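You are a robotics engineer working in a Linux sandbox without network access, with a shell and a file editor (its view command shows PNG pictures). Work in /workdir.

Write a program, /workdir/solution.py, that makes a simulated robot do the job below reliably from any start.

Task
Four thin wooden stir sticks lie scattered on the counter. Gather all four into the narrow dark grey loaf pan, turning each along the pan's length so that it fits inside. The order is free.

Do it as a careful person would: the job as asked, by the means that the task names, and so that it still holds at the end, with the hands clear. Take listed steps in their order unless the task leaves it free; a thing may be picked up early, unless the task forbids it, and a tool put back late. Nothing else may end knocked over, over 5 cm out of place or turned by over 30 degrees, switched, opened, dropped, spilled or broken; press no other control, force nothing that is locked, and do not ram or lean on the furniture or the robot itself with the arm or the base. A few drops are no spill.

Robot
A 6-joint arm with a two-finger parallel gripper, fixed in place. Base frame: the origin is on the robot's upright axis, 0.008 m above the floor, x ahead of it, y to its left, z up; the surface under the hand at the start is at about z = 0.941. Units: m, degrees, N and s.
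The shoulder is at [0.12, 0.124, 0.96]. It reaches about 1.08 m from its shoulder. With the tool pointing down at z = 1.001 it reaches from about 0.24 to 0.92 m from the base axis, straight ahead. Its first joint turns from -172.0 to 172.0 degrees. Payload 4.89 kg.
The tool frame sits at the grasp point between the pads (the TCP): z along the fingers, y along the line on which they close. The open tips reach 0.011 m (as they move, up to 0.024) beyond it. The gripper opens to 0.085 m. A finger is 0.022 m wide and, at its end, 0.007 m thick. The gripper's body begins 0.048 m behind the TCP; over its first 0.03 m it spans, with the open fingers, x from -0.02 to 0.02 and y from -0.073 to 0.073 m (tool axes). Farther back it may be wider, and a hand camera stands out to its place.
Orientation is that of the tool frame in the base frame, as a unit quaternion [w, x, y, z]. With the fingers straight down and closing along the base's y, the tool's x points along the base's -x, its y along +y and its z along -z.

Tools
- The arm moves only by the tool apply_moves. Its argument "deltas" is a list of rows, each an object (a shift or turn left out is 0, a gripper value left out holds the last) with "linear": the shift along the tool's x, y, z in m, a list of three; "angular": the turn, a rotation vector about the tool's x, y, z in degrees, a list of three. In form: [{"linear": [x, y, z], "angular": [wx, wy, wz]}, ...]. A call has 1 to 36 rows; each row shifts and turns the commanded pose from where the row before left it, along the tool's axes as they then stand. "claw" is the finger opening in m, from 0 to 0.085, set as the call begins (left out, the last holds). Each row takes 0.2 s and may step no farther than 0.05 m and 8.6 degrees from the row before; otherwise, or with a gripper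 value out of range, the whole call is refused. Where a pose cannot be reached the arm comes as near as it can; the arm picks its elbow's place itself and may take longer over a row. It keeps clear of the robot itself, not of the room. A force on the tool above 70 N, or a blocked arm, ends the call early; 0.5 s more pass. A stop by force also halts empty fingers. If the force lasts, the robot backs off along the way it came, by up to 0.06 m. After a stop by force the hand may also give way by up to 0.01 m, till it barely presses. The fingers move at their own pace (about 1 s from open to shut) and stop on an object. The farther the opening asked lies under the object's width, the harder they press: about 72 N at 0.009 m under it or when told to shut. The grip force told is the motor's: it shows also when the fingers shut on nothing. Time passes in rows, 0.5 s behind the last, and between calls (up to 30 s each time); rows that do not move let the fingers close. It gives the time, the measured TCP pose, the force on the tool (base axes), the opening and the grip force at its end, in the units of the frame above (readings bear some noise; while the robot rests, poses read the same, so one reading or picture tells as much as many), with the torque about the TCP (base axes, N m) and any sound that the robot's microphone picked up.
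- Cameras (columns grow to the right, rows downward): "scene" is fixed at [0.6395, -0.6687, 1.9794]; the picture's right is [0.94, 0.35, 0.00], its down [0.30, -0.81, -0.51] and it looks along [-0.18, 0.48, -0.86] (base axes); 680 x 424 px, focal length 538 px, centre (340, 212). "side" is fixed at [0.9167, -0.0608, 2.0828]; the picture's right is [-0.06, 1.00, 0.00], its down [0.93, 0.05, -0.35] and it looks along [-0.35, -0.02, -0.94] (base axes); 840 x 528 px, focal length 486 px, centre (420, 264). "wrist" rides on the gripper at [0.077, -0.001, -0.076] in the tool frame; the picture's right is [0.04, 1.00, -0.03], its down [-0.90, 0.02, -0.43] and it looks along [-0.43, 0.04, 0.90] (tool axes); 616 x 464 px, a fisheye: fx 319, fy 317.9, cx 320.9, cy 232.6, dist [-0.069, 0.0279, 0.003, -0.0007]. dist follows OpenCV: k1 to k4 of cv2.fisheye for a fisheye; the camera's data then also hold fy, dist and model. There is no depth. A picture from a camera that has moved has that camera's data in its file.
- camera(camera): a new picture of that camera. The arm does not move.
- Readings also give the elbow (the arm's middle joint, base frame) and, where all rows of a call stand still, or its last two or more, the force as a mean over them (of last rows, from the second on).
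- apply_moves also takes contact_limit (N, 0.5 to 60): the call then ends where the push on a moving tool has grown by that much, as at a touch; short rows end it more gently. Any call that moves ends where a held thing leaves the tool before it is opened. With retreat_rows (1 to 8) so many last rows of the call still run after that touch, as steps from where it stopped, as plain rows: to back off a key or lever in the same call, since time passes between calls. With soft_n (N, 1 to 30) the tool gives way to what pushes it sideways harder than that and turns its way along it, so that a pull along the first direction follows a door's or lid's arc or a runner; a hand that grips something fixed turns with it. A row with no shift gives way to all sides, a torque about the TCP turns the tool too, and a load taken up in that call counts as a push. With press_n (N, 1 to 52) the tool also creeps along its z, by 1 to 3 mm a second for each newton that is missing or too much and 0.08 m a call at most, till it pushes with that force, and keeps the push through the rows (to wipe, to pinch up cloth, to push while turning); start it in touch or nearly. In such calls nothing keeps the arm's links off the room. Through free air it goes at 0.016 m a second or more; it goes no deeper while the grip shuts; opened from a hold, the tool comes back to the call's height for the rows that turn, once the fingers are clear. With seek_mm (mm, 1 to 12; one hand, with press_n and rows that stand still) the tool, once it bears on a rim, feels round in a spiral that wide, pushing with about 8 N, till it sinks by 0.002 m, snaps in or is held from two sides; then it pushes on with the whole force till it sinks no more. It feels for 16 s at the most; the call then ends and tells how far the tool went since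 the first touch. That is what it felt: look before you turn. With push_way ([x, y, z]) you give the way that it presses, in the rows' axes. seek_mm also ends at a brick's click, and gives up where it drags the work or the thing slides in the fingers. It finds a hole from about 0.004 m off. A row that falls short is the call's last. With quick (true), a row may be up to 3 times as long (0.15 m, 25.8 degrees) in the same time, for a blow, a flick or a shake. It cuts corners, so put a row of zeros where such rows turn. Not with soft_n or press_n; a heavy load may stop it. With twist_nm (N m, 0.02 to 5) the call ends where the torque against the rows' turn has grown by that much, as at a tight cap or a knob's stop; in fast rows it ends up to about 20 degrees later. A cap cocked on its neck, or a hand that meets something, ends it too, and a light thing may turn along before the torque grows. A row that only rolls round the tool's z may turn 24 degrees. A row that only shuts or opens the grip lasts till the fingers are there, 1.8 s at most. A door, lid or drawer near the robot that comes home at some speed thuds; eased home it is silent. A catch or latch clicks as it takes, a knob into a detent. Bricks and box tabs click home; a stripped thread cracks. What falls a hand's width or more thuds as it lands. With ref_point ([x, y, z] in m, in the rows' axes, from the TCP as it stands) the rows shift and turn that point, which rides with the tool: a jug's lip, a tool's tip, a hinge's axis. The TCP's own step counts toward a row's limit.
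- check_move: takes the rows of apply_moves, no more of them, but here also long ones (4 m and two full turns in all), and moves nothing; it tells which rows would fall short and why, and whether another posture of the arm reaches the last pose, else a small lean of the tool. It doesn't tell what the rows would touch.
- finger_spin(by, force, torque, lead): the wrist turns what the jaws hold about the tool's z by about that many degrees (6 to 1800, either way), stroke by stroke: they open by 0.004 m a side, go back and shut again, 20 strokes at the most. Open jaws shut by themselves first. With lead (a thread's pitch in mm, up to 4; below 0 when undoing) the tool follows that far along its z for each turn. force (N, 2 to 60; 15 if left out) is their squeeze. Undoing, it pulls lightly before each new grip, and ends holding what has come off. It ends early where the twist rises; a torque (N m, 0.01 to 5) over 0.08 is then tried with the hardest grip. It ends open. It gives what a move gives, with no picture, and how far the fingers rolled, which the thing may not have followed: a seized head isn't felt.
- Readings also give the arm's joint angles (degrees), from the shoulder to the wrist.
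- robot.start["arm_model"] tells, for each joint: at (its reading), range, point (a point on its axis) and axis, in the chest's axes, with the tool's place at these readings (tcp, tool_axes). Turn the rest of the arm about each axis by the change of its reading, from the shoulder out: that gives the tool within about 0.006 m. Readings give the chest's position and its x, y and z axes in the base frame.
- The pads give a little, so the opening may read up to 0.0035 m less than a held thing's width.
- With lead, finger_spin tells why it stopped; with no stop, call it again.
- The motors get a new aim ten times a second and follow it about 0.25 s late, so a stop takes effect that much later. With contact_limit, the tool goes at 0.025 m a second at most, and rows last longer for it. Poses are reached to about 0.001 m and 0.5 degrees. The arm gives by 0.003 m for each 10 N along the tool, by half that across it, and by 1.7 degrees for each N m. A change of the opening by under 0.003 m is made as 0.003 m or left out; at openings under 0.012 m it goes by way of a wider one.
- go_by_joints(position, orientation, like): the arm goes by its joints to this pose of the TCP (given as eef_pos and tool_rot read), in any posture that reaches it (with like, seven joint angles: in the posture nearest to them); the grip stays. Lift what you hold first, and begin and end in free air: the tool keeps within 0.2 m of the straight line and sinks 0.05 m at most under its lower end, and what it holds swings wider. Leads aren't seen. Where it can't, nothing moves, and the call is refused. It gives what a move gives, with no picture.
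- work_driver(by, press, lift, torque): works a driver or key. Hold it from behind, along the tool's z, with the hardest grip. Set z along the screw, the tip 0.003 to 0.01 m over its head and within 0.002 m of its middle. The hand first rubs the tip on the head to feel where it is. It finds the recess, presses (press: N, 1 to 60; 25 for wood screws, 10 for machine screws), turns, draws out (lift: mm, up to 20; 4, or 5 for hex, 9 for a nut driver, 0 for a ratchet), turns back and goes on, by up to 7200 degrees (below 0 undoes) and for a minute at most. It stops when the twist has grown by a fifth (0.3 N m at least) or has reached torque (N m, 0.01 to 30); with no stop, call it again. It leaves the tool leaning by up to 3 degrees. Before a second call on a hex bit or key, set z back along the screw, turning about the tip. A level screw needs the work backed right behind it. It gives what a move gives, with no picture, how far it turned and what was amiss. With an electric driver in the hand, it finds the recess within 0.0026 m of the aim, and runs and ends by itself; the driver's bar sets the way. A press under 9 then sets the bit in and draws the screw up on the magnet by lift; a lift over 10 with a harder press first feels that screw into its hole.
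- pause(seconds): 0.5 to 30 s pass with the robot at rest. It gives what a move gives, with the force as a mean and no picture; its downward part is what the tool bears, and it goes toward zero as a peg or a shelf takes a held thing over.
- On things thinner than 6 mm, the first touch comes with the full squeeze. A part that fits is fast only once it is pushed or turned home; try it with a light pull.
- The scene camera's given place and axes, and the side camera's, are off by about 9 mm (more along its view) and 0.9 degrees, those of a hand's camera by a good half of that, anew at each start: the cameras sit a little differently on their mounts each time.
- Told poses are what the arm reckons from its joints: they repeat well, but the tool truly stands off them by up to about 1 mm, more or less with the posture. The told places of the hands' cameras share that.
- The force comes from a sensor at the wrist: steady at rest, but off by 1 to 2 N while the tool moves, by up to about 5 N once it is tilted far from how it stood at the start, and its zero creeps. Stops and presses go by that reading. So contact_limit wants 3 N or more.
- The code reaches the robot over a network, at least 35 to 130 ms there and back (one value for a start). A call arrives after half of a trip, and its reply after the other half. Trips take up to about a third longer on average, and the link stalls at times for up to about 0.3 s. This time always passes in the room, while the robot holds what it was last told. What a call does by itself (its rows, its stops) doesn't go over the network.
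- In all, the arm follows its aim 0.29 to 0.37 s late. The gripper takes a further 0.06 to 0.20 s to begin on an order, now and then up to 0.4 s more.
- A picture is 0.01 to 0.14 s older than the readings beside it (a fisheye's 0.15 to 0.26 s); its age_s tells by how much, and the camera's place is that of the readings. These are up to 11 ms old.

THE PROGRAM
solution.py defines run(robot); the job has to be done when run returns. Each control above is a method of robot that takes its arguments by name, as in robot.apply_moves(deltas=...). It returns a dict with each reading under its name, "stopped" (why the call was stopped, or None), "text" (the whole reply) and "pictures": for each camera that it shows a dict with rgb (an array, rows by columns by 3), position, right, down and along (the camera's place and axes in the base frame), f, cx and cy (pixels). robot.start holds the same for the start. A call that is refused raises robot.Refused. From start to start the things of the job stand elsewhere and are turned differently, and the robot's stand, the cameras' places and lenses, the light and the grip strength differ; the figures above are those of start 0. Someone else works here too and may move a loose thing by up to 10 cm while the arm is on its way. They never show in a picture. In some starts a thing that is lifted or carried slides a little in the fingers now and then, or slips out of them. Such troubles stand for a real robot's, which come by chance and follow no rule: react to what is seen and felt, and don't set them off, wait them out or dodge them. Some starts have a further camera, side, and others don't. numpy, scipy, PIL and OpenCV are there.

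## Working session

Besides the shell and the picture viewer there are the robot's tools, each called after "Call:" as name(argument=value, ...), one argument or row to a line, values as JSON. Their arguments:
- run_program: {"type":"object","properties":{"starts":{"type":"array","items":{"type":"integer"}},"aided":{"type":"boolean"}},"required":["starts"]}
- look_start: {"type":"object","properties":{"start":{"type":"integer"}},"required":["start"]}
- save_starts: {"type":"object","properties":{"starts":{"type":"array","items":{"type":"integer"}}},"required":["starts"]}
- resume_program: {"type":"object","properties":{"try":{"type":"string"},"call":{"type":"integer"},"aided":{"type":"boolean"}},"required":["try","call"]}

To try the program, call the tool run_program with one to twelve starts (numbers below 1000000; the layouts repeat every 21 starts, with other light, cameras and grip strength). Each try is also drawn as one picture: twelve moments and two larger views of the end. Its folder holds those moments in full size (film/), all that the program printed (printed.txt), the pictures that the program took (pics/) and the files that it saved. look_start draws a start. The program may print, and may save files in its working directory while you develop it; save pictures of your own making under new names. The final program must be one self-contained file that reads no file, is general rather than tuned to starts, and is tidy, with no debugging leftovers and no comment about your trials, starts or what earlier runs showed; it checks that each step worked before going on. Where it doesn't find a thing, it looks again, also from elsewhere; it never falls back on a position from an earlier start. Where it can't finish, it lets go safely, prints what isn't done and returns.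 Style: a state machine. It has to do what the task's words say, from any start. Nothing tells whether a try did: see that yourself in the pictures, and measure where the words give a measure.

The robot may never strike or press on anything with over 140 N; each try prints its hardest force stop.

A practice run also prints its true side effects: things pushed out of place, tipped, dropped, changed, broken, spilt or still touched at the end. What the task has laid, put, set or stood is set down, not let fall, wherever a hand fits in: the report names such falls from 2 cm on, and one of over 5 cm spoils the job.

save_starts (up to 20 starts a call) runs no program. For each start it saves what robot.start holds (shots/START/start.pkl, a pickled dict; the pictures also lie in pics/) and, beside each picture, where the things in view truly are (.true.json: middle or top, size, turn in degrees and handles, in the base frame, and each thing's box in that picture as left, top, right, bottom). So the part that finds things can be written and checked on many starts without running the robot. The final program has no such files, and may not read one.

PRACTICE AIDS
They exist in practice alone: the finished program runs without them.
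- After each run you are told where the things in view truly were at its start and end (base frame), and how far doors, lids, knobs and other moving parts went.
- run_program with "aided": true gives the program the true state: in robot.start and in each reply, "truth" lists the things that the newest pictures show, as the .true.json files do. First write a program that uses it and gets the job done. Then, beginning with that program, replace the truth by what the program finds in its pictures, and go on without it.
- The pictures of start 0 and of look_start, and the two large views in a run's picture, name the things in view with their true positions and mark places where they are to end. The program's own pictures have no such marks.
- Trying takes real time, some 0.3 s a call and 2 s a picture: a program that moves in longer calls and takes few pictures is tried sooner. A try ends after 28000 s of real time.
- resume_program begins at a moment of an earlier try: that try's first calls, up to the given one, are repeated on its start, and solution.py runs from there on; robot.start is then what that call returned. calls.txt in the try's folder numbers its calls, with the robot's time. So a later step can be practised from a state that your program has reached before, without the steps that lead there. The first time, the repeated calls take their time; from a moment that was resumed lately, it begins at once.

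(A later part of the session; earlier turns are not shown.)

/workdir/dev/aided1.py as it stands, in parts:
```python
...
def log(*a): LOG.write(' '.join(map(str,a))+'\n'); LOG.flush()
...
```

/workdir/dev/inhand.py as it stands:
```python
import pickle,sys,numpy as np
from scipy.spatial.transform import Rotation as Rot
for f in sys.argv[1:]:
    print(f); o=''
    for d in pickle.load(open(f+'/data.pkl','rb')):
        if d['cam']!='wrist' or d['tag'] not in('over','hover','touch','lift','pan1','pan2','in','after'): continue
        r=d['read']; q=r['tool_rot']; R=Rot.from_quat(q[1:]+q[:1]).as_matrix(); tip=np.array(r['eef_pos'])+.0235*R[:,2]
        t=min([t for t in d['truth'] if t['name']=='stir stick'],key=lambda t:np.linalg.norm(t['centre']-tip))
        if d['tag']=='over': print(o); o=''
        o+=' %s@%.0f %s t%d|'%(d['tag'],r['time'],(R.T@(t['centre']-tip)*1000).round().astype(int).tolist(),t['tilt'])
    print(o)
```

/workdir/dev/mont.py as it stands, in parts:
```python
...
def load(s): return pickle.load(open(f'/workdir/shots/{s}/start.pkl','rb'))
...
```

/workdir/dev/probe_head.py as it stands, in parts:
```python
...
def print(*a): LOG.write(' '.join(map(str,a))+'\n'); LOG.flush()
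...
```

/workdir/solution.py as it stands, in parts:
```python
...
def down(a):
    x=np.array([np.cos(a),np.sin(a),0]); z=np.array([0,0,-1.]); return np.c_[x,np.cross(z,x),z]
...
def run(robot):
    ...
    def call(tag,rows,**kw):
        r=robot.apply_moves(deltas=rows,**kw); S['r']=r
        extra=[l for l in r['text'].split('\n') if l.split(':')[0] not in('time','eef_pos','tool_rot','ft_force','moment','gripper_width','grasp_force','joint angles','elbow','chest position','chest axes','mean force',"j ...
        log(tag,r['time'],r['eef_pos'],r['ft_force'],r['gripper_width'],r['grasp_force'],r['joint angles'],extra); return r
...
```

Call:
run_program(
  starts=[1,2,3,4,5,6,8,9,10,14,16,19],
  aided=true,
)

```text
start 1: the program ran to its end; ended at 187 s after 121 calls; force stops 0; side effects: none; picture: runs/009_start1/film.png
truly, at the start (base frame, m): stir stick middle [0.767, 0.182, 0.834], turned 4.0 degrees; loaf pan middle [0.436, -0.059, 0.864], turned 86.0 degrees; stir stick middle [0.382, -0.263, 0.834], turned 41.0 degrees; stir stick middle [0.271, -0.401, 0.834], turned 36.0 degrees; stir stick middle [0.715, 0.063, 0.834], turned 35.0 degrees; tomato middle [0.462, -0.525, 0.857], turned -40.0 degrees; tomato middle [0.517, -0.476, 0.859], turned -42.0 degrees; tomato middle [0.516, -0.539, 0.859], turned -42.0 degrees; serving platter middle [0.554, -0.416, 0.848], turned -28.0 degrees
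truly, at the end (base frame, m): stir stick middle [0.432, -0.095, 0.86], turned 80.0 degrees; loaf pan middle [0.437, -0.06, 0.864], turned 86.0 degrees; stir stick middle [0.436, -0.04, 0.857], turned 112.0 degrees; stir stick middle [0.437, -0.061, 0.873], turned 86.0 degrees; stir stick middle [0.432, -0.089, 0.859], turned 82.0 degrees; preserving jar middle [0.676, -0.084, 0.911], turned 22.0 degrees; napkin middle [0.596, -0.338, 0.837], its own corners [[0.491, -0.393, 0.836], [0.624, -0.451, 0.836], [0.696, -0.285, 0.841], [0.565, -0.228, 0.844]], 100% lying open; serving platter middle [0.555, -0.417, 0.848], turned -28.0 degrees
truly, parts that move: right white cupboard door turns from 0 (shut) to 92 (open) degrees: 0 at the start, 0 to 0 on the way, 0 at the end

start 2: the program ran to its end; ended at 181 s after 105 calls; force stops 0; side effects: none; picture: runs/009_start2/film.png
truly, at the start (base frame, m): stir stick middle [0.806, 0.094, 0.857], turned 8.0 degrees; loaf pan middle [0.432, -0.139, 0.888], turned -48.0 degrees; stir stick middle [0.419, -0.289, 0.857], turned 61.0 degrees; stir stick middle [0.277, -0.449, 0.857], turned 17.0 degrees; stir stick middle [0.734, -0.022, 0.857], turned 17.0 degrees
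truly, at the end (base frame, m): stir stick middle [0.432, -0.14, 0.869], turned 138.0 degrees; loaf pan middle [0.432, -0.139, 0.888], turned -48.0 degrees; stir stick middle [0.434, -0.141, 0.863], turned -38.0 degrees; stir stick middle [0.432, -0.139, 0.86], turned 132.0 degrees; stir stick middle [0.432, -0.139, 0.866], turned 119.0 degrees; tin lid middle [0.751, -0.216, 0.911], turned -94.0 degrees; napkin middle [0.574, -0.413, 0.86], its own corners [[0.462, -0.455, 0.859], [0.588, -0.53, 0.859], [0.681, -0.373, 0.865], [0.557, -0.299, 0.863]], 100% lying open; cookie tin middle [0.751, -0.216, 0.886], turned -94.0 degrees; serving platter middle [0.524, -0.487, 0.871], turned -35.0 degrees
truly, parts that move: right white cupboard door turns from 0 (shut) to 92 (open) degrees: 0 at the start, 0 to 0 on the way, 0 at the end

start 3: the program ran to its end; ended at 179 s after 127 calls; force stops 0; side effects: bread pan was pushed out of place; picture: runs/009_start3/film.png
truly, at the start (base frame, m): stir stick middle [0.836, 0.084, 0.972], turned -20.0 degrees; loaf pan middle [0.514, -0.079, 1.008], turned 70.0 degrees; stir stick middle [0.367, -0.357, 0.972], turned 55.0 degrees; stir stick middle [0.234, -0.498, 0.972], turned 6.0 degrees; stir stick middle [0.761, -0.045, 0.972], turned 25.0 degrees
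truly, at the end (base frame, m): stir stick middle [0.836, 0.084, 0.972], turned -20.0 degrees; loaf pan middle [0.459, -0.103, 1.008], turned 25.0 degrees; stir stick middle [0.457, -0.104, 0.976], turned 45.0 degrees; stir stick middle [0.536, -0.044, 0.974], turned 128.0 degrees; stir stick middle [0.459, -0.103, 0.979], turned 4.0 degrees

start 4: the program ran to its end; ended at 177 s after 104 calls; force stops 0; side effects: none; picture: runs/009_start4/film.png
truly, at the start (base frame, m): stir stick middle [0.841, 0.143, 0.98], turned -14.0 degrees; loaf pan middle [0.516, -0.035, 1.016], turned 126.0 degrees; stir stick middle [0.393, -0.265, 0.98], turned 42.0 degrees; stir stick middle [0.251, -0.476, 0.98], turned 11.0 degrees; stir stick middle [0.776, -0.027, 0.98], turned 44.0 degrees; napkin middle [0.593, -0.436, 0.983], its own corners [[0.464, -0.483, 0.983], [0.608, -0.571, 0.983], [0.716, -0.391, 0.988], [0.573, -0.305, 0.988]], 100% lying open; tomato middle [0.484, -0.584, 1.01], turned -49.0 degrees; serving platter middle [0.536, -0.521, 0.996], turned -35.0 degrees; tomato middle [0.413, -0.633, 1.007], turned -47.0 degrees
truly, at the end (base frame, m): stir stick middle [0.516, -0.034, 1.013], turned -49.0 degrees; loaf pan middle [0.516, -0.034, 1.016], turned 125.0 degrees; stir stick middle [0.516, -0.036, 1.006], turned 137.0 degrees; stir stick middle [0.517, -0.035, 1.003], turned 126.0 degrees; stir stick middle [0.517, -0.034, 1.009], turned 113.0 degrees; tin lid middle [0.811, -0.198, 1.037], turned -64.0 degrees; cookie tin middle [0.811, -0.198, 1.01], turned -64.0 degrees

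start 5: the program ran to its end; ended at 221 s after 136 calls; force stops 0; side effects: none; picture: runs/009_start5/film.png
truly, at the start (base frame, m): stir stick middle [0.796, 0.129, 0.964], turned -19.0 degrees; loaf pan middle [0.432, -0.093, 1.0], turned -40.0 degrees; stir stick middle [0.37, -0.306, 0.964], turned 54.0 degrees; stir stick middle [0.237, -0.499, 0.964], turned 21.0 degrees; stir stick middle [0.734, -0.002, 0.964], turned 19.0 degrees; jar of barley middle [0.642, -0.183, 1.053], turned -3.0 degrees; spice jar middle [0.617, 0.034, 1.018], turned 71.0 degrees
truly, at the end (base frame, m): stir stick middle [0.433, -0.091, 0.978], turned 145.0 degrees; loaf pan middle [0.432, -0.092, 1.0], turned -41.0 degrees; stir stick middle [0.434, -0.091, 0.972], turned -28.0 degrees; stir stick middle [0.432, -0.092, 0.969], turned 140.0 degrees; stir stick middle [0.433, -0.091, 0.975], turned 127.0 degrees; jar of barley middle [0.642, -0.183, 1.053], turned -3.0 degrees; spice jar middle [0.617, 0.034, 1.018], turned 71.0 degrees; napkin middle [0.578, -0.444, 0.968], its own corners [[0.453, -0.498, 0.967], [0.601, -0.576, 0.967], [0.696, -0.391, 0.971], [0.551, -0.315, 0.97]], 100% lying open; tin lid middle [0.82, -0.222, 1.026], turned -75.0 degrees

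start 6: the program ran to its end; ended at 177 s after 105 calls; force stops 0; side effects: none; picture: runs/009_start6/film.png
truly, at the start (base frame, m): stir stick middle [0.8, 0.163, 0.844], turned -4.0 degrees; loaf pan middle [0.491, -0.077, 0.875], turned 164.0 degrees; stir stick middle [0.476, -0.25, 0.844], turned 74.0 degrees; stir stick middle [0.326, -0.393, 0.844], turned 5.0 degrees; stir stick middle [0.738, 0.062, 0.844], turned 34.0 degrees
truly, at the end (base frame, m): stir stick middle [0.469, -0.073, 0.848], turned -22.0 degrees; loaf pan middle [0.487, -0.076, 0.875], turned 163.0 degrees; stir stick middle [0.506, -0.08, 0.85], turned -10.0 degrees; stir stick middle [0.501, -0.077, 0.848], turned -16.0 degrees; stir stick middle [0.497, -0.08, 0.852], turned 149.0 degrees; tin lid middle [0.818, -0.164, 0.897], turned -83.0 degrees; napkin middle [0.642, -0.341, 0.847], its own corners [[0.536, -0.397, 0.847], [0.67, -0.454, 0.847], [0.742, -0.288, 0.851], [0.609, -0.232, 0.848]], 100% lying open; cookie tin middle [0.818, -0.164, 0.872], turned -83.0 degrees; butter dish cover middle [0.863, 0.063, 0.887], turned -36.0 degrees; butter middle [0.863, 0.063, 0.861], turned -36.0 degrees; butter dish middle [0.863, 0.063, 0.848], turned -36.0 degrees
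truly, parts that move: right white cupboard door turns from 0 (shut) to 92 (open) degrees: 0 at the start, 0 to 0 on the way, 0 at the end

start 8: the program ran to its end; ended at 203 s after 123 calls; force stops 0; side effects: none; picture: runs/009_start8/film.png
truly, at the start (base frame, m): stir stick middle [0.845, 0.211, 0.871], turned 0.0 degrees; loaf pan middle [0.612, 0.045, 0.903], turned -150.0 degrees; stir stick middle [0.48, -0.236, 0.871], turned 50.0 degrees; stir stick middle [0.373, -0.425, 0.871], turned 18.0 degrees; stir stick middle [0.803, 0.063, 0.871], turned 28.0 degrees
truly, at the end (base frame, m): stir stick middle [0.612, 0.043, 0.88], turned -146.0 degrees; loaf pan middle [0.615, 0.047, 0.903], turned -151.0 degrees; stir stick middle [0.602, 0.039, 0.877], turned 44.0 degrees; stir stick middle [0.602, 0.038, 0.874], turned 29.0 degrees; stir stick middle [0.602, 0.038, 0.881], turned 21.0 degrees; tin lid middle [0.826, -0.105, 0.928], turned -22.0 degrees; cookie tin middle [0.826, -0.105, 0.901], turned -22.0 degrees; butter dish cover middle [0.922, 0.061, 0.915], turned -16.0 degrees; butter middle [0.922, 0.061, 0.888], turned -16.0 degrees; butter dish middle [0.922, 0.061, 0.875], turned -16.0 degrees; pepper shaker middle [0.967, 0.18, 0.918], turned -41.0 degrees; jar lid middle [1.064, 0.065, 1.097], turned -41.0 degrees
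truly, parts that move: right white cupboard door turns from 0 (shut) to 92 (open) degrees: 10.3 at the start, 10.3 to 10.3 on the way, 10.3 at the end

start 9: the program ran to its end; ended at 204 s after 135 calls; force stops 0; side effects: none; picture: runs/009_start9/film.png
truly, at the start (base frame, m): stir stick middle [0.813, 0.182, 0.863], turned -10.0 degrees; loaf pan middle [0.488, -0.086, 0.895], turned -80.0 degrees; stir stick middle [0.456, -0.276, 0.863], turned 55.0 degrees; stir stick middle [0.333, -0.484, 0.863], turned 18.0 degrees; stir stick middle [0.693, 0.041, 0.863], turned 27.0 degrees; tomato middle [0.571, -0.516, 0.89], turned -40.0 degrees; serving platter middle [0.608, -0.454, 0.878], turned -26.0 degrees; tomato middle [0.516, -0.569, 0.887], turned -38.0 degrees; napkin middle [0.648, -0.371, 0.866], its own corners [[0.541, -0.431, 0.866], [0.68, -0.487, 0.866], [0.749, -0.313, 0.872], [0.612, -0.259, 0.871]], 100% lying open; tomato middle [0.572, -0.581, 0.889], turned -40.0 degrees
truly, at the end (base frame, m): stir stick middle [0.482, -0.065, 0.888], turned 117.0 degrees; loaf pan middle [0.488, -0.089, 0.895], turned -80.0 degrees; stir stick middle [0.484, -0.078, 0.888], turned 107.0 degrees; stir stick middle [0.489, -0.098, 0.901], turned 95.0 degrees; stir stick middle [0.486, -0.071, 0.889], turned 81.0 degrees; napkin middle [0.648, -0.371, 0.866], its own corners [[0.541, -0.431, 0.866], [0.68, -0.487, 0.866], [0.75, -0.314, 0.872], [0.612, -0.259, 0.871]], 100% lying open; tin lid middle [0.854, -0.172, 0.919], turned -45.0 degrees; cookie tin middle [0.854, -0.172, 0.893], turned -45.0 degrees; serving platter middle [0.608, -0.454, 0.878], turned -26.0 degrees

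start 10: the program ran to its end; ended at 183 s after 121 calls; force stops 0; side effects: pink platter was pushed out of place; picture: runs/009_start10/film.png
truly, at the start (base frame, m): stir stick middle [0.823, 0.011, 0.878], turned -21.0 degrees; loaf pan middle [0.545, -0.108, 0.91], turned 107.0 degrees; stir stick middle [0.398, -0.337, 0.878], turned 30.0 degrees; stir stick middle [0.26, -0.502, 0.878], turned -9.0 degrees; stir stick middle [0.73, -0.065, 0.878], turned 31.0 degrees
truly, at the end (base frame, m): stir stick middle [0.545, -0.108, 0.938], turned 112.0 degrees; loaf pan middle [0.544, -0.108, 0.91], turned 107.0 degrees; stir stick middle [0.544, -0.111, 0.932], turned 118.0 degrees; stir stick middle [0.545, -0.109, 0.929], turned 107.0 degrees; stir stick middle [0.544, -0.11, 0.935], turned 93.0 degrees; tin lid middle [0.78, -0.287, 0.936], turned -23.0 degrees; cookie tin middle [0.78, -0.287, 0.909], turned -23.0 degrees; butter dish cover middle [0.891, -0.112, 0.922], turned -27.0 degrees; butter middle [0.891, -0.112, 0.896], turned -27.0 degrees; butter dish middle [0.891, -0.112, 0.882], turned -27.0 degrees

start 14: the program ran to its end; ended at 182 s after 105 calls; force stops 0; side effects: none; picture: runs/009_start14/film.png
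truly, at the start (base frame, m): stir stick middle [0.825, 0.121, 0.864], turned -24.0 degrees; loaf pan middle [0.515, -0.023, 0.896], turned -56.0 degrees; stir stick middle [0.301, -0.192, 0.864], turned 49.0 degrees; stir stick middle [0.26, -0.408, 0.864], turned 20.0 degrees; stir stick middle [0.737, 0.007, 0.864], turned 24.0 degrees; baking box middle [0.51, -0.216, 0.927], turned -45.0 degrees; tin lid middle [0.771, -0.208, 0.916], turned -22.0 degrees; cookie tin middle [0.771, -0.208, 0.892], turned -22.0 degrees; jar lid middle [0.356, -0.357, 0.949], turned -111.0 degrees; butter dish cover middle [0.845, -0.021, 0.909], turned -7.0 degrees; butter middle [0.845, -0.021, 0.882], turned -7.0 degrees; butter dish middle [0.845, -0.021, 0.869], turned -7.0 degrees; jar of honey middle [0.356, -0.357, 0.908], turned -111.0 degrees
truly, at the end (base frame, m): stir stick middle [0.514, -0.02, 0.876], turned 128.0 degrees; loaf pan middle [0.513, -0.02, 0.896], turned -58.0 degrees; stir stick middle [0.514, -0.019, 0.871], turned 134.0 degrees; stir stick middle [0.514, -0.018, 0.868], turned 122.0 degrees; stir stick middle [0.516, -0.02, 0.873], turned 109.0 degrees; baking box middle [0.51, -0.216, 0.927], turned -45.0 degrees; tin lid middle [0.771, -0.208, 0.916], turned -22.0 degrees; cookie tin middle [0.771, -0.208, 0.892], turned -22.0 degrees; butter dish cover middle [0.845, -0.021, 0.909], turned -7.0 degrees; jar lid middle [0.356, -0.357, 0.949], turned -111.0 degrees; butter middle [0.845, -0.021, 0.882], turned -7.0 degrees; butter dish middle [0.845, -0.021, 0.869], turned -7.0 degrees; jar of honey middle [0.356, -0.357, 0.908], turned -111.0 degrees; napkin middle [0.582, -0.4, 0.868], its own corners [[0.466, -0.443, 0.867], [0.595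, -0.52, 0.867], [0.692, -0.36, 0.872], [0.564, -0.284, 0.869]], 100% lying open
truly, parts that move: right white cupboard door turns from 0 (shut) to 92 (open) degrees: 0 at the start, 0 to 0 on the way, 0 at the end; third oak door turns from 0 (shut) to 105 (open) degrees: 0 at the start, 0 to 0 on the way, 0 at the end; fourth oak door turns from 0 (shut) to 105 (open) degrees: 0 at the start, 0 to 0 on the way, 0 at the end

start 16: the program ran to its end; ended at 206 s after 133 calls; force stops 0; side effects: none; picture: runs/009_start16/film.png
truly, at the start (base frame, m): stir stick middle [0.819, 0.028, 0.876], turned -2.0 degrees; loaf pan middle [0.613, -0.129, 0.908], turned 33.0 degrees; stir stick middle [0.347, -0.351, 0.876], turned 47.0 degrees; stir stick middle [0.239, -0.502, 0.876], turned 15.0 degrees; stir stick middle [0.725, -0.119, 0.876], turned 27.0 degrees; butter dish cover middle [0.852, -0.128, 0.921], turned -56.0 degrees; butter middle [0.852, -0.128, 0.894], turned -56.0 degrees
truly, at the end (base frame, m): stir stick middle [0.612, -0.129, 0.887], turned 38.0 degrees; loaf pan middle [0.612, -0.129, 0.908], turned 32.0 degrees; stir stick middle [0.61, -0.132, 0.882], turned 44.0 degrees; stir stick middle [0.609, -0.131, 0.879], turned 32.0 degrees; stir stick middle [0.61, -0.13, 0.885], turned 18.0 degrees; butter dish cover middle [0.852, -0.128, 0.921], turned -56.0 degrees; butter middle [0.852, -0.128, 0.894], turned -56.0 degrees; tin lid middle [0.799, -0.332, 0.934], turned -85.0 degrees; butter dish middle [0.852, -0.128, 0.88], turned -56.0 degrees; cookie tin middle [0.799, -0.332, 0.907], turned -85.0 degrees; pepper shaker middle [0.947, -0.034, 0.922], turned -52.0 degrees; jar lid middle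 [1.021, -0.166, 1.1], turned -52.0 degrees; storage jar middle [1.021, -0.166, 0.989], turned -52.0 degrees; napkin middle [0.56, -0.504, 0.879], its own corners [[0.442, -0.542, 0.879], [0.569, -0.625, 0.879], [0.673, -0.467, 0.885], [0.547, -0.385, 0.881]], 100% lying open; salt shaker middle [0.992, 0.002, 0.922], turned -52.0 degrees

start 19: the program ran to its end; ended at 180 s after 129 calls; force stops 0; side effects: none; picture: runs/009_start19/film.png
truly, at the start (base frame, m): stir stick middle [0.839, -0.018, 0.859], turned -29.0 degrees; loaf pan middle [0.473, -0.228, 0.891], turned 92.0 degrees; stir stick middle [0.398, -0.379, 0.859], turned 59.0 degrees; stir stick middle [0.275, -0.539, 0.859], turned -1.0 degrees; stir stick middle [0.738, -0.092, 0.859], turned 19.0 degrees; tin lid middle [0.794, -0.292, 0.913], turned -4.0 degrees; cookie tin middle [0.794, -0.292, 0.887], turned -4.0 degrees
truly, at the end (base frame, m): stir stick middle [0.839, -0.018, 0.859], turned -29.0 degrees; loaf pan middle [0.473, -0.228, 0.891], turned 92.0 degrees; stir stick middle [0.472, -0.229, 0.909], turned 105.0 degrees; stir stick middle [0.473, -0.228, 0.905], turned 92.0 degrees; stir stick middle [0.472, -0.23, 0.912], turned 80.0 degrees; napkin middle [0.601, -0.493, 0.862], its own corners [[0.485, -0.531, 0.862], [0.61, -0.613, 0.862], [0.713, -0.457, 0.868], [0.589, -0.376, 0.866]], 100% lying open; tin lid middle [0.794, -0.292, 0.913], turned -4.0 degrees; cookie tin middle [0.794, -0.292, 0.887], turned -4.0 degrees; serving platter middle [0.546, -0.567, 0.874], turned -38.0 degrees; tomato middle [0.496, -0.62, 0.886], turned -52.0 degrees
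```

```bash
cd /workdir; cat > dev/slips.py <<'E'
import sys,re
for f in sys.argv[1:]:
    o=f.split('start')[1]+': '
    for l in open(f+'/log.txt'):
        w=l.split()
        if w[0] in('close','lift','carry','above','lower'):
            n=[float(x) for x in re.findall(r'-?\d+\.?\d*',l)]
            if w[0]=='close': o+=' | g%.0f'%n[8]; t0=n[0]; zz=n[3]; p0=n[1:3]
            elif 'held' in l: o+=' LEFT(%s +%.1fs h%.0f%s)'%(w[0],n[0]-t0,(n[3]-zz)*1000,' thud' if 'thud' in l else '')
            elif n[8]<.8: o+=' none(%s w%.1f)'%(w[0],n[7]*1000)
            elif w[0]=='lower': o+=' ok h%.0f g%.0f'%((n[3]-zz)*1000,n[8])
        if 'stopped' in l and 'held' not in l and 'force on' not in l: o+=' ['+w[0]+l[l.index('stopped'):][:60]+']'
    print(o)
E
python3 dev/slips.py runs/009_* ; python3 dev/inhand.py runs/009_start{3,19,10} | sed 's/, /,/g; s/ over@[^|]*|//; s/ hover@[^|]*|//'
```

```text
1:  | g7 ok h40 g7 | g14 ok h39 g14 | g8 ok h42 g8 | g14 LEFT(carry +4.9s h320 thud) | g14 ok h41 g14
10:  | g2 ok h53 g1 | g54 ok h54 g54 | g1 | g1 none(lift w6.1) | g53 ok h57 g54 | g10 ok h60 g10
14:  | g57 ok h4 g75 | g44 ok h6 g44 | g31 ok h10 g30 | g75 ok h12 g75
16:  | g22 none(lift w5.5) | g52 ok h4 g52 | g21 none(lift w5.5) | g24 ok h6 g24 | g9 ok h9 g10 | g53 ok h12 g52
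19:  | g0 | g0 none(lift w5.9) | g23 ok h48 g23 | g6 none(lift w5.9) | g23 ok h48 g23 | g1 | g1 none(lift w5.9) | g23 ok h52 g23
2:  | g4 ok h5 g4 | g31 none(lower w10.1) | g6 ok h9 g6 | g31 ok h12 g31
3:  | g3 ok h74 g2 | g42 ok h22 g42 | g14 | g32 | g14 | g37 ok h22 g37
4:  | g3 ok h25 g3 | g21 ok h26 g21 | g5 ok h30 g4 | g46 ok h32 g45
5:  | g7 none(lift w5.9) | g24 ok h6 g24 | g2 ok h7 g2 | g25 ok h10 g26 | g1 | g1 none(lift w6.4) | g25 ok h14 g24
6:  | g11 ok h4 g11 | g14 none(lower w4.0) | g13 ok h6 g13 | g14 none(lower w1.7)
8:  | g2 ok h4 g3 | g22 ok h7 g23 | g18 ok h9 g17 | g1 | g1 none(lift w4.4) | g1 | g2 ok h12 g1
9:  | g0 | g0 none(lift w6.4) | g62 ok h41 g62 | g4 ok h40 g4 | g56 ok h40 g62 | g0 | g0 none(lift w6.4) | g26 ok h43 g26
runs/009_start3

 touch@42 [-1,0,-1] t90| lift@47 [0,1,0] t90| pan1@54 [-1,0,0] t90| pan2@56 [0,0,0] t90| in@58 [0,0,0] t90| after@62 [1,0,137] t90|
 touch@73 [0,0,-1] t90| lift@78 [0,1,0] t91| pan1@83 [0,0,0] t91| pan2@85 [0,1,-1] t91| in@90 [1,0,-1] t91| after@94 [-1,0,134] t90|
 touch@103 [0,0,3] t90| lift@108 [-1,1,34] t90|
 touch@118 [0,0,4] t90| lift@124 [0,-2,32] t90|
 touch@137 [21,26,1] t90| lift@142 [22,31,35] t90|
 touch@156 [-10,0,-1] t90| lift@161 [-10,0,0] t90| pan1@166 [-10,0,-1] t90| pan2@169 [-10,0,-1] t90| in@173 [-10,0,-1] t89| after@177 [-11,0,131] t90|
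runs/009_start19

 touch@43 [-1,0,-1] t90| lift@49 [-1,-1,-1] t90|
 touch@61 [0,0,-1] t90| lift@65 [1,0,-1] t90| pan1@72 [0,1,-1] t90| pan2@75 [0,0,-1] t90| in@78 [0,0,-1] t90| after@81 [1,1,91] t90|
 touch@92 [0,0,-1] t90| lift@98 [-1,-1,38] t90|
 touch@109 [0,-1,-1] t90| lift@114 [0,1,-1] t92| pan1@119 [1,1,-1] t91| pan2@121 [0,0,0] t92| in@125 [0,0,-1] t92| after@128 [1,0,90] t92|
 touch@141 [-11,0,-1] t90| lift@147 [-11,-1,-1] t90|
 touch@159 [-10,0,-1] t90| lift@164 [-10,-1,-1] t90| pan1@170 [-9,1,-1] t90| pan2@172 [-9,0,-1] t90| in@175 [-9,0,2] t92| after@179 [-10,-2,86] t92|
runs/009_start10

 touch@42 [0,0,-1] t90| lift@47 [0,-1,-1] t90| pan1@55 [0,0,-1] t90| pan2@57 [0,-1,-1] t90| in@60 [0,0,-3] t90| after@64 [1,-1,86] t90|
 touch@76 [0,0,-1] t90| lift@81 [0,0,-1] t90| pan1@88 [1,0,0] t91| pan2@90 [1,0,-1] t91| in@93 [1,0,-1] t91| after@96 [0,0,84] t91|
 touch@109 [0,0,-1] t90| lift@115 [0,0,-1] t90|
 touch@127 [0,0,-1] t90| lift@132 [0,0,-1] t90| pan1@138 [-1,0,0] t90| pan2@140 [-1,0,-1] t90| in@143 [0,0,-1] t90| after@146 [1,-2,81] t90|
 touch@160 [-10,0,-1] t90| lift@165 [-10,0,-1] t90| pan1@174 [-10,0,-1] t90| pan2@176 [-10,0,-1] t90| in@179 [-8,-1,2] t90| after@182 [-11,0,78] t90|
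```

```bash
cd /workdir; python3 - <<'E'
import pickle,numpy as np
for s,name in ((3,'loaf pan'),(10,'serving platter'),(6,'loaf pan')):
    last=None;o=''
    for d in pickle.load(open(f'runs/009_start{s}/data.pkl','rb')):
        for t in d['truth']:
            if t['name']==name:
                k=(t['centre'],t['yaw'],t['tilt'])
                if k!=last: o+=' %s@%.0f %s'%(d['tag'],d['read']['time'],k)
                last=k
    print(s,name,o)
E
grep -E "^(pre|close|lift)" runs/009_start16/log.txt | head -4 | cut -c1-80;  grep -E "^(above|lower|open)" runs/009_start6/log.txt | sed -E 's/the force on the tool changed.*/FORCE/; s/\[-?[0-9.]+, -?[0-9.]+, 0.0, [-0-9., ]*\]//'| cut -c1-130;  python3 dev/inhand.py runs/009_start{6,16} | sed 's/, /,/g; s/ over@[^|]*|//; s/ hover@[^|]*|//'
python3 - <<'E'
import pickle,cv2,numpy as np
ims=[]
for s,idx in ((6,(1,3)),(2,(1,)),(9,(0,))):
    D=pickle.load(open(f'runs/009_start{s}/data.pkl','rb'))
    for i in idx:
        for tag in ('pan2','in'):
            ims.append(cv2.resize([d for d in D if d['tag']==tag][i]['pic']['rgb'][...,::-1],None,fx=.6,fy=.6,interpolation=cv2.INTER_AREA))
cv2.imwrite('dev/m.png',np.vstack([np.hstack(ims[i:i+4]) for i in range(0,8,4)]))
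E
```

```text
3 loaf pan  start@0 ([0.514, -0.079, 1.008], 70.0, 0) pan2@56 ([0.5, -0.145, 1.008], 70.0, 0) after@62 ([0.499, -0.148, 1.008], 70.0, 0) in@90 ([0.499, -0.149, 1.008], 68.0, 0) hover@100 ([0.5, -0.145, 1.008], 68.0, 0) touch@103 ([0.505, -0.135, 1.007], 68.0, 0) lift@108 ([0.507, -0.131, 1.029], 70.0, 11) lost@110 ([0.502, -0.137, 1.008], 70.0, 0) touch@118 ([0.504, -0.132, 1.007], 69.0, 0) lift@124 ([0.505, -0.128, 1.03], 69.0, 10) lost@126 ([0.501, -0.131, 1.008], 70.0, 0) hover@133 ([0.489, -0.122, 1.008], 57.0, 0) touch@137 ([0.474, -0.111, 1.007], 35.0, 0) lift@142 ([0.469, -0.101, 1.031], 23.0, 10) lost@144 ([0.459, -0.103, 1.008], 24.0, 0) in@173 ([0.459, -0.103, 1.008], 25.0, 0)
10 serving platter  survey@13 ([0.514, -0.54, 0.892], -38.0, 0) lift@81 ([0.556, -0.576, 0.892], -50.0, 0)
6 loaf pan  start@0 ([0.491, -0.077, 0.875], 164.0, 0) after@136 ([0.488, -0.077, 0.875], 163.0, 0) after@175 ([0.487, -0.076, 0.875], 163.0, 0)
pre 44.6 [0.2389, -0.5016, 0.8978] [0.6, 1.0, 3.0] 0.0087 0.0 [-85.0, 13.6, 0.0,
close 46.5 [0.2399, -0.5011, 0.8975] [1.0, 0.1, 2.4] 0.0053 21.7 [-84.8, 13.6, 0
lift 48.8 [0.2383, -0.5025, 0.937] [0.5, 0.7, -0.6] 0.0055 0.0 [-85.0, 10.6, 0.0
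pre 62.9 [0.2401, -0.5015, 0.8978] [1.6, 1.2, 2.1] 0.0097 0.6 [-84.7, 13.8, 0.0,
above 54.5 [0.4916, -0.0768, 0.9559] [-0.3, 0.0, 0.2] 0.0053 11.4  []
lower 59.7 [0.4912, -0.0771, 0.8705] [-0.3, 0.1, 2.2] 0.0053 11.3  []
open 61.3 [0.4914, -0.0773, 0.8717] [0.0, 0.3, 0.6] 0.0147 0.1  []
above 90.5 [0.491, -0.0771, 0.9563] [-0.5, 0.0, 0.5] 0.0053 14.0  []
lower 95.7 [0.4909, -0.0775, 0.8753] [0.6, 0.2, 0.5] 0.004 0.1  ["stopped in row 22: FORCE
open 97.3 [0.491, -0.0773, 0.8765] [0.1, 0.7, -0.7] 0.0147 0.0  []
above 126.7 [0.4772, -0.1039, 0.9556] [-0.7, 0.8, 0.4] 0.0053 12.6  []
lower 132.1 [0.4775, -0.1042, 0.8729] [-0.5, 0.4, 0.5] 0.0053 12.9  ["stopped in row 22: FORCE
open 133.7 [0.4775, -0.1042, 0.8738] [-0.9, 0.0, -0.1] 0.0147 0.0  []
above 165.8 [0.4957, -0.0387, 0.9565] [-0.6, 0.7, 0.6] 0.0053 13.4  []
lower 171.1 [0.4955, -0.0387, 0.8808] [1.4, -0.1, 4.1] 0.0017 0.0  ["stopped in row 22: FORCE
open 172.7 [0.4953, -0.0387, 0.8755] [0.1, 0.5, -0.5] 0.0151 0.2  []
runs/009_start6

 touch@41 [0,0,-1] t90| lift@46 [0,0,-1] t90| pan1@52 [0,0,0] t90| pan2@54 [0,0,-1] t90| in@60 [0,0,-1] t90| after@64 [-1,0,135] t90|
 touch@77 [-1,0,-1] t90| lift@82 [0,0,2] t108| pan1@88 [2,1,4] t122| pan2@90 [2,0,5] t123| in@96 [0,4,2] t90| after@100 [-2,10,133] t90|
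 touch@112 [-29,0,-1] t90| lift@116 [-29,0,-1] t90| pan1@124 [-29,0,0] t90| pan2@127 [-29,0,-1] t90| in@132 [-30,0,-3] t87| after@136 [-29,1,131] t87|
 touch@152 [-40,0,-1] t90| lift@157 [-40,0,-1] t90| pan1@163 [-40,1,-1] t90| pan2@166 [-40,0,-1] t90| in@171 [-36,14,10] t90| after@175 [-42,10,131] t87|
runs/009_start16

 touch@43 [0,0,-2] t90| lift@49 [0,2,37] t90|
 touch@61 [-1,0,-2] t90| lift@67 [-1,0,-1] t90| pan1@74 [0,0,-1] t90| pan2@76 [-1,-1,-1] t90| in@81 [0,0,-1] t90| after@86 [-1,0,135] t90|
 touch@97 [0,-1,-2] t90| lift@103 [0,0,37] t90|
 touch@115 [0,0,-2] t90| lift@120 [0,0,-2] t90| pan1@126 [0,0,-2] t91| pan2@128 [0,0,-1] t90| in@134 [-1,0,-1] t90| after@138 [-2,0,131] t90|
 touch@148 [-30,0,-2] t90| lift@153 [-30,0,-1] t90| pan1@158 [-30,0,-1] t90| pan2@160 [-30,0,-1] t90| in@166 [-30,0,-2] t89| after@170 [-30,-1,128] t90|
 touch@182 [0,0,-2] t90| lift@187 [0,0,-1] t90| pan1@193 [0,-1,-2] t90| pan2@195 [0,0,-1] t90| in@200 [0,0,-1] t90| after@205 [0,0,127] t90|
```

View /workdir/dev/m.png

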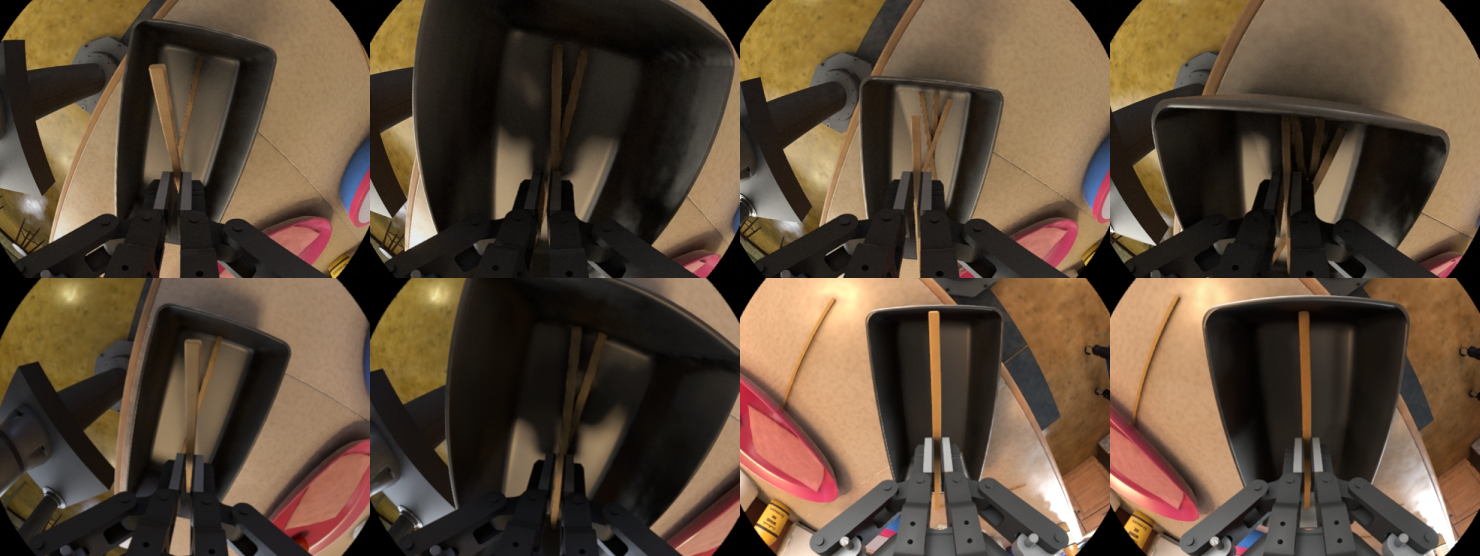

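```bash
cd /workdir
cat > dev/p1_geom.py <<'E'
"""Gather the four stir sticks into the loaf pan.

The hand camera surveys the counter and calibrates itself on its texture. From these pictures the
program finds the sticks, the pan and the free space. A state machine then takes one stick after
the other, and checks each step by a picture or by the grip before it goes on.
Lengths are in metres, angles in radians, places in the base frame.
"""
import itertools
from dataclasses import dataclass, replace

import cv2
import numpy as np
from scipy import ndimage, optimize
from scipy.spatial.transform import Rotation

STICK_COUNT = 4
STICK_LENGTHS = (0.15, 0.24)    # shortest and longest stick that is believed
STICK_SLENDERNESS = 0.031       # width over length
STICK_TOP = 0.002               # height of a lying stick's outline over the counter

PAN_LENGTHS = (0.195, 0.21, 0.225, 0.24)
PAN_WIDTH, PAN_HEIGHT = 0.5, 0.318      # as shares of the length at the rim
PAN_FLOOR, PAN_MOUTH = 0.893, 0.971     # inner length at the floor and at the rim, likewise

TIP = 0.0235                    # from the TCP to the nearly shut fingertips
TRAVEL_HEIGHT = 0.35            # fingertips over the counter, above anything that stands on it
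UP = np.array([0.0, 0.0, 1.0])
DEG = np.pi / 180


# ---------------------------------------------------------------- geometry

def wrap(angle, period=2 * np.pi):
    return (angle + period / 2) % period - period / 2


def heading(angle):
    """Level unit vector(s) of that direction."""
    return np.stack([np.cos(angle), np.sin(angle), np.zeros_like(angle, dtype=float)], -1)


def bearing(vector):
    return np.arctan2(vector[..., 1], vector[..., 0])


def norm(vector):
    return np.linalg.norm(vector, axis=-1)


def unit(vector):
    return vector / norm(vector)[..., None]


def at_height(point, z):
    return np.array([point[0], point[1], z])


def disc(radius):
    size = 2 * int(round(radius)) + 1
    return cv2.getStructuringElement(cv2.MORPH_ELLIPSE, (size, size))


def grow(mask, radius):
    return cv2.dilate(mask.astype(np.uint8), disc(radius)) > 0


def shrink(mask, radius):
    return cv2.erode(mask.astype(np.uint8), disc(radius)) > 0


def blur(image, sigma):
    return cv2.GaussianBlur(image.astype(np.float32), (0, 0), sigma)


class Grid:
    """A level square raster: columns run along x, rows along y."""

    def __init__(self, centre, half, cell):
        self.cell = cell
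        self.size = int(round(2 * half / cell))
        self.origin = np.asarray(centre[:2], float) - half

    def points(self, z):
        rows, cols = np.indices((self.size, self.size))
        return self.place(cols, rows, z)

    def place(self, col, row, z):
        x, y = self.origin[0] + col * self.cell, self.origin[1] + row * self.cell
        return np.stack([x, y, np.full(np.shape(x), z)], -1)

    def index(self, points):
        """Column and row of points."""
        return (np.asarray(points)[..., :2] - self.origin) / self.cell

    def read(self, image, points, order=1):
        index = self.index(points)
        values = ndimage.map_coordinates(image, index.reshape(-1, 2).T[::-1], order=order)
        return values.reshape(index.shape[:-1])

    def hull(self, points):
        """Mask of the convex hull of points."""
        mask = np.zeros((self.size, self.size), np.uint8)
        cv2.fillConvexPoly(mask, cv2.convexHull(self.index(points).round().astype(np.int32)), 1)
        return mask > 0


# ---------------------------------------------------------------- cameras

class View:
    """One picture. `fix` (turn, then shift, in camera axes) corrects the camera's told pose; all
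    views of a camera share that array. `tool` is the tool's pose and opening for the hand camera."""

    def __init__(self, picture, fix, tool=None):
        self.data = picture
        self.fix = fix
        self.tool = tool
        self.told_position = np.array(picture["position"], float)
        self.told_axes = np.column_stack([picture[k] for k in ("right", "down", "along")])
        self.colour = np.log(np.asarray(picture["rgb"], np.float32) + 8)

    @property
    def position(self):
        return self.told_position + self.told_axes @ self.fix[3:]

    @property
    def axes(self):
        return self.told_axes @ Rotation.from_rotvec(self.fix[:3]).as_matrix()

    def project(self, points):
        lens = self.data
        x, y, z = np.moveaxis(((points - self.position) @ self.axes).astype(np.float32), -1, 0)
        if lens.get("model") == "fisheye":
            radius = np.hypot(x, y) + 1e-9
            angle = np.arctan2(radius, z)
            k1, k2, k3, k4 = map(float, lens["dist"])
            a2 = angle * angle
            scale = angle * (1 + a2 * (k1 + a2 * (k2 + a2 * (k3 + a2 * k4)))) / radius
        else:
            scale = 1 / np.maximum(z, 1e-3)
        return (lens["cx"] + lens["f"] * scale * x,
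                lens["cy"] + lens.get("fy", lens["f"]) * scale * y)

    def usable(self):
        """Pixels that show the room, not the lens's dark corners or the fingers."""
        height, width = self.colour.shape[:2]
        if self.tool is None:
            return np.ones((height, width), np.uint8)
        mask = np.zeros((height, width), np.uint8)
        cv2.circle(mask, (int(self.data["cx"]), int(self.data["cy"])), int(0.49 * width), 1, -1)
        tcp, axes, opening = self.tool
        gap = opening / 2
        tip = TIP - 0.013 * (opening / 0.085) ** 2.5
        # Cross-sections along a finger: half its width, inner y, outer y, z.
        sections = [(0.012, gap - 0.0005, gap + 0.009, tip + 0.002),
                    (0.013, gap - 0.0005, gap + 0.019, tip - 0.034),
                    (0.021, gap - 0.0005, gap + 0.036, tip - 0.041),
                    (0.021, 0.004, 0.08, -0.075)]
        parts = [[(sx * x, side * y, z) for x, *ys, z in pair for y in ys for sx in (-1, 1)]
                 for side in (-1, 1) for pair in zip(sections, sections[1:])]
        parts.append(list(itertools.product((-0.04, 0.022), (-0.04, 0.04), (-0.062, -0.08))))
        for corners in parts:
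            pixels = np.column_stack(self.project(tcp + np.array(corners) @ axes.T))
            cv2.fillConvexPoly(mask, cv2.convexHull(pixels.round().astype(np.int32)), 0)
        return mask

    def sample(self, points):
        """Log colour at a two-dimensional array of points, and where it is valid."""
        u, v = (np.asarray(a, np.float32) for a in self.project(points))
        colour = cv2.remap(self.colour, u, v, cv2.INTER_LINEAR, borderMode=cv2.BORDER_REPLICATE)
        return colour, cv2.remap(self.usable(), u, v, cv2.INTER_NEAREST) > 0

    def cast(self, points, z):
        """Where the sight lines through points meet the height z."""
        rays = points - self.position
        return self.position + rays * (z - self.position[2]) / rays[..., 2:]


def texture(view, grid, z):
    """The fine pattern that a view shows on a level, at even contrast."""
    colour, valid = view.sample(grid.points(z))
    grey = colour.mean(-1)
    detail = blur(grey, 0.8) - blur(grey, 3)
    valid = shrink(valid, 4)
    return valid * detail / np.sqrt(blur(detail ** 2, 4) + 1e-5), valid


def counter_level(first, second):
    """Height of the level on which two views agree best, and how well they agree there."""
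    grid = Grid(first.position + 0.4 * first.axes[:, 2], 0.35, 0.003)
    levels = min(first.position[2], second.position[2]) - np.arange(0.15, 0.7, 0.005)
    scores = []
    for z in levels:
        (a, valid_a), (b, valid_b) = texture(first, grid, z), texture(second, grid, z)
        scores.append((a * b).sum() / ((valid_a & valid_b).sum() + 2000))
    return levels[np.argmax(scores)], max(scores)


def match_patches(views, grid, z, reach):
    """Pairs of sight lines, as (view, ray in camera axes) twice, that meet the same spot."""
    half = 16
    maps = [texture(view, grid, z) for view in views]
    spots = range(half + reach, grid.size - half - reach, 24)
    matches = []
    for row, col in itertools.product(spots, spots):
        patch = np.s_[row - half:row + half, col - half:col + half]
        around = np.s_[row - half - reach:row + half + reach, col - half - reach:col + half + reach]
        spot = grid.place(col, row, z)
        seeing = [i for i, (_, valid) in enumerate(maps) if valid[patch].all()]
        seeing = sorted(seeing, key=lambda i: norm(views[i].position - spot))[:4]
        for i, j in itertools.combinations(seeing, 2):
            score = cv2.matchTemplate(maps[j][0][around], maps[i][0][patch], cv2.TM_CCOEFF_NORMED)
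            _, best, _, (x, y) = cv2.minMaxLoc(score)
            if best < 0.35 or not (0 < x < 2 * reach and 0 < y < 2 * reach):
                continue
            shift = [(a - c) / (2 * (a - 2 * b + c) - 1e-9)
                     for a, b, c in (score[y, x - 1:x + 2], score[y - 1:y + 2, x])]
            cv2.circle(score, (x, y), 3, 0, -1)
            if score.max() < 0.8 * best:
                other = grid.place(col + x - reach + shift[0], row + y - reach + shift[1], z)
                matches.append((i, (spot - views[i].position) @ views[i].axes,
                                j, (other - views[j].position) @ views[j].axes))
    return matches


def calibrate(views, grid, z):
    """Adjust the views' shared fix until they agree on the counter's pattern.
    Returns the counter's height and the number of spots that agree."""
    fix = views[0].fix
    spread = np.array([0.6 * DEG] * 3 + [0.005] * 3)
    agreeing = 0
    for reach in (16, 5):
        matches = match_patches(views, grid, z, reach)
        if len(matches) < 20:
            break
        first, first_rays, second, second_rays = map(np.array, zip(*matches))

        def misses(unknowns):
            fix[:] = unknowns[:6]
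            origins = np.array([view.position for view in views])
            axes = np.array([view.axes for view in views])
            spots = []
            for index, rays in ((first, first_rays), (second, second_rays)):
                rays = np.einsum("nij,nj->ni", axes[index], rays)
                spots.append(origins[index] + rays * (unknowns[6] - origins[index, 2:]) / rays[:, 2:])
            return (spots[0] - spots[1])[:, :2]

        unknowns = np.r_[fix, z]
        for tolerance in (5.0, 1.0):
            unknowns = optimize.least_squares(
                lambda u: np.r_[misses(u).ravel() / 0.001, u[:6] / spread], unknowns,
                loss="cauchy", f_scale=tolerance, x_scale=0.005).x
        agreeing, z = int((norm(misses(unknowns)) < 0.0015).sum()), unknowns[6]
    return z, agreeing


E
cat > dev/data.py <<'E'
import pickle,glob,numpy as np,os,sys,time,cv2
src=''.join(open(f).read() for f in sorted(glob.glob('/workdir/dev/p[0-9]_*.py')))
open('/workdir/dev/sol.py','w').write(src.rstrip()+'\n')
from sol import *
np.set_printoptions(suppress=True,precision=4,linewidth=200)
RUNS={int(f.split('start')[1]):f for f in sorted(glob.glob('/workdir/runs/006_*')+glob.glob('/workdir/runs/009_*'))}
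RUNS=dict(sorted(RUNS.items()))
def load(s,cal=True):
    D=pickle.load(open(RUNS[s]+'/data.pkl','rb')); fix={c:np.zeros(6) for c in('wrist','scene','side')}
    for d in D:
        r=d['read']; q=r['tool_rot']
        tool=(np.array(r['eef_pos']),Rotation.from_quat(q[1:]+q[:1]).as_matrix(),r['gripper_width']) if d['cam']=='wrist' else None
        d['view']=View(d['pic'],fix[d['cam']],tool)
    z=None
    if cal: c=np.load(f'/workdir/dev/cal{s}.npy'); fix['wrist'][:]=c[:6]; z=c[6]
    return D,z
def things(d,name): return [t for t in d['truth'] if t['name']==name]
def show(c): return np.clip(np.exp(c)-8,0,255).astype(np.uint8)[...,::-1].copy()
def tile(ims,cols,name='/workdir/dev/m.png',sc=1):
    ims=[cv2.resize(i,None,fx=sc,fy=sc,interpolation=cv2.INTER_AREA) for i in ims]
    ims=[i if i.ndim==3 else cv2.cvtColor(i,cv2.COLOR_GRAY2BGR) for i in ims]
    while len(ims)%cols: ims.append(ims[0]*0)
    cv2.imwrite(name,np.vstack([np.hstack(ims[i:i+cols]) for i in range(0,len(ims),cols)]))
E
cat > dev/t_cal.py <<'E'
from data import *
ims=[]
for s in RUNS:
    D,_=load(s,False); W=[d for d in D if d['cam']=='wrist']; z0=things(D[0],'loaf pan')[0]['foot_top_z'][0]
    t=time.time(); z,sc=counter_level(W[0]['view'],W[1]['view']); t1=time.time()
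    V=[d['view'] for d in W if d['tag'] in('start','up','survey')]
    z2,n=calibrate(V,Grid((.55,-.1),.7,.002),z)
    zt=np.mean([d['read']['eef_pos'][2] for d in W if d['tag']=='touch'][:2])
    print(s,z0,'sweep %.3f (%.2f) cal %.4f touch %.4f n %d'%(z-z0,sc,z2-z0,zt-z2,n),(V[0].fix[:3]/DEG).round(2),(V[0].fix[3:]*1000).round(1),'%.1f %.1f s'%(t1-t,time.time()-t1))
    np.save(f'cal{s}.npy',np.r_[V[0].fix,z2])
    if s in(0,9,14):
        for tag in('up','over','lift'):
            v=[d for d in W if d['tag']==tag][0]['view']; im=show(v.colour); m=v.usable(); im[grow(m,1)&(m==0)]=(0,255,0); ims.append(im)
tile(ims,3,sc=.65)
E
cd dev; python3 t_cal.py
```

```text
0 0.941 sweep 0.018 (0.38) cal 0.0046 touch 0.0195 n 518 [-0.17 -0.01  0.3 ] [-5.4  2.8  0.3] 0.9 1.5 s
1 0.832 sweep -0.017 (0.38) cal -0.0092 touch 0.0335 n 513 [-0.19 -0.66  0.49] [-5.   2.5  1.2] 0.9 1.6 s
2 0.855 sweep 0.000 (0.36) cal 0.0067 touch 0.0177 n 767 [ 0.25  0.32 -0.19] [ 2.9  2.3 -9.8] 0.9 1.6 s
3 0.97 sweep -0.003 (0.40) cal 0.0035 touch 0.0213 n 1000 [ 0.78 -0.17 -0.37] [ 1.3 -3.6 -5.2] 0.9 1.6 s
4 0.978 sweep 0.008 (0.45) cal 0.0025 touch 0.0216 n 632 [-0.53 -0.23  0.5 ] [ 3.8 -1.8 -2.2] 0.9 1.5 s
5 0.963 sweep -0.002 (0.40) cal 0.0051 touch 0.0187 n 533 [-0.38 -0.26  0.06] [ 0.7  5.1 -6.2] 0.9 1.5 s
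6 0.843 sweep -0.007 (0.33) cal -0.0288 touch 0.0525 n 656 [ 0.6  0.7 -0.1] [ 7.5 -7.9 25.2] 0.9 1.8 s
8 0.869 sweep -0.247 (0.30) cal -0.2236 touch 0.2479 n 5 [-1.14 -0.19 -0.38] [ 6.5 -1.3 -2. ] 0.9 1.9 s
9 0.862 sweep 0.001 (0.46) cal 0.0058 touch 0.0179 n 731 [ 0.67 -0.6   0.05] [  0.3  -0.8 -15.9] 0.9 1.3 s
10 0.876 sweep 0.007 (0.32) cal 0.0009 touch 0.0238 n 537 [-0.14 -0.17  0.11] [ 2.8  5.7 -3.5] 0.9 1.5 s
12 0.85 sweep -0.000 (0.45) cal -0.0462 touch 0.0694 n 797 [ 0.16  0.12 -0.08] [  1.4 -22.1  40. ] 0.9 1.8 s
13 0.942 sweep -0.004 (0.29) cal 0.0012 touch 0.0230 n 477 [0.11 0.07 0.55] [ 3.4 -2.6 -6.9] 0.9 1.4 s
14 0.863 sweep 0.014 (0.44) cal -0.0013 touch 0.0252 n 808 [-0.02  0.06  0.3 ] [-0.7  1.4 -2.6] 0.9 1.4 s
16 0.874 sweep -0.003 (0.35) cal 0.0019 touch 0.0219 n 557 [-0.01 -0.15  0.05] [ 1.8 -1.3  1.8] 0.9 1.5 s
17 0.974 sweep 0.003 (0.35) cal 0.0008 touch 0.0232 n 559 [-0.17 -0.28 -0.19] [ 2.7 -2.2  6.8] 0.9 1.5 s
19 0.858 sweep 0.008 (0.39) cal -0.0515 touch 0.0750 n 410 [0.33 0.11 0.12] [ -2.1 -19.2  44.7] 0.9 1.7 s
```

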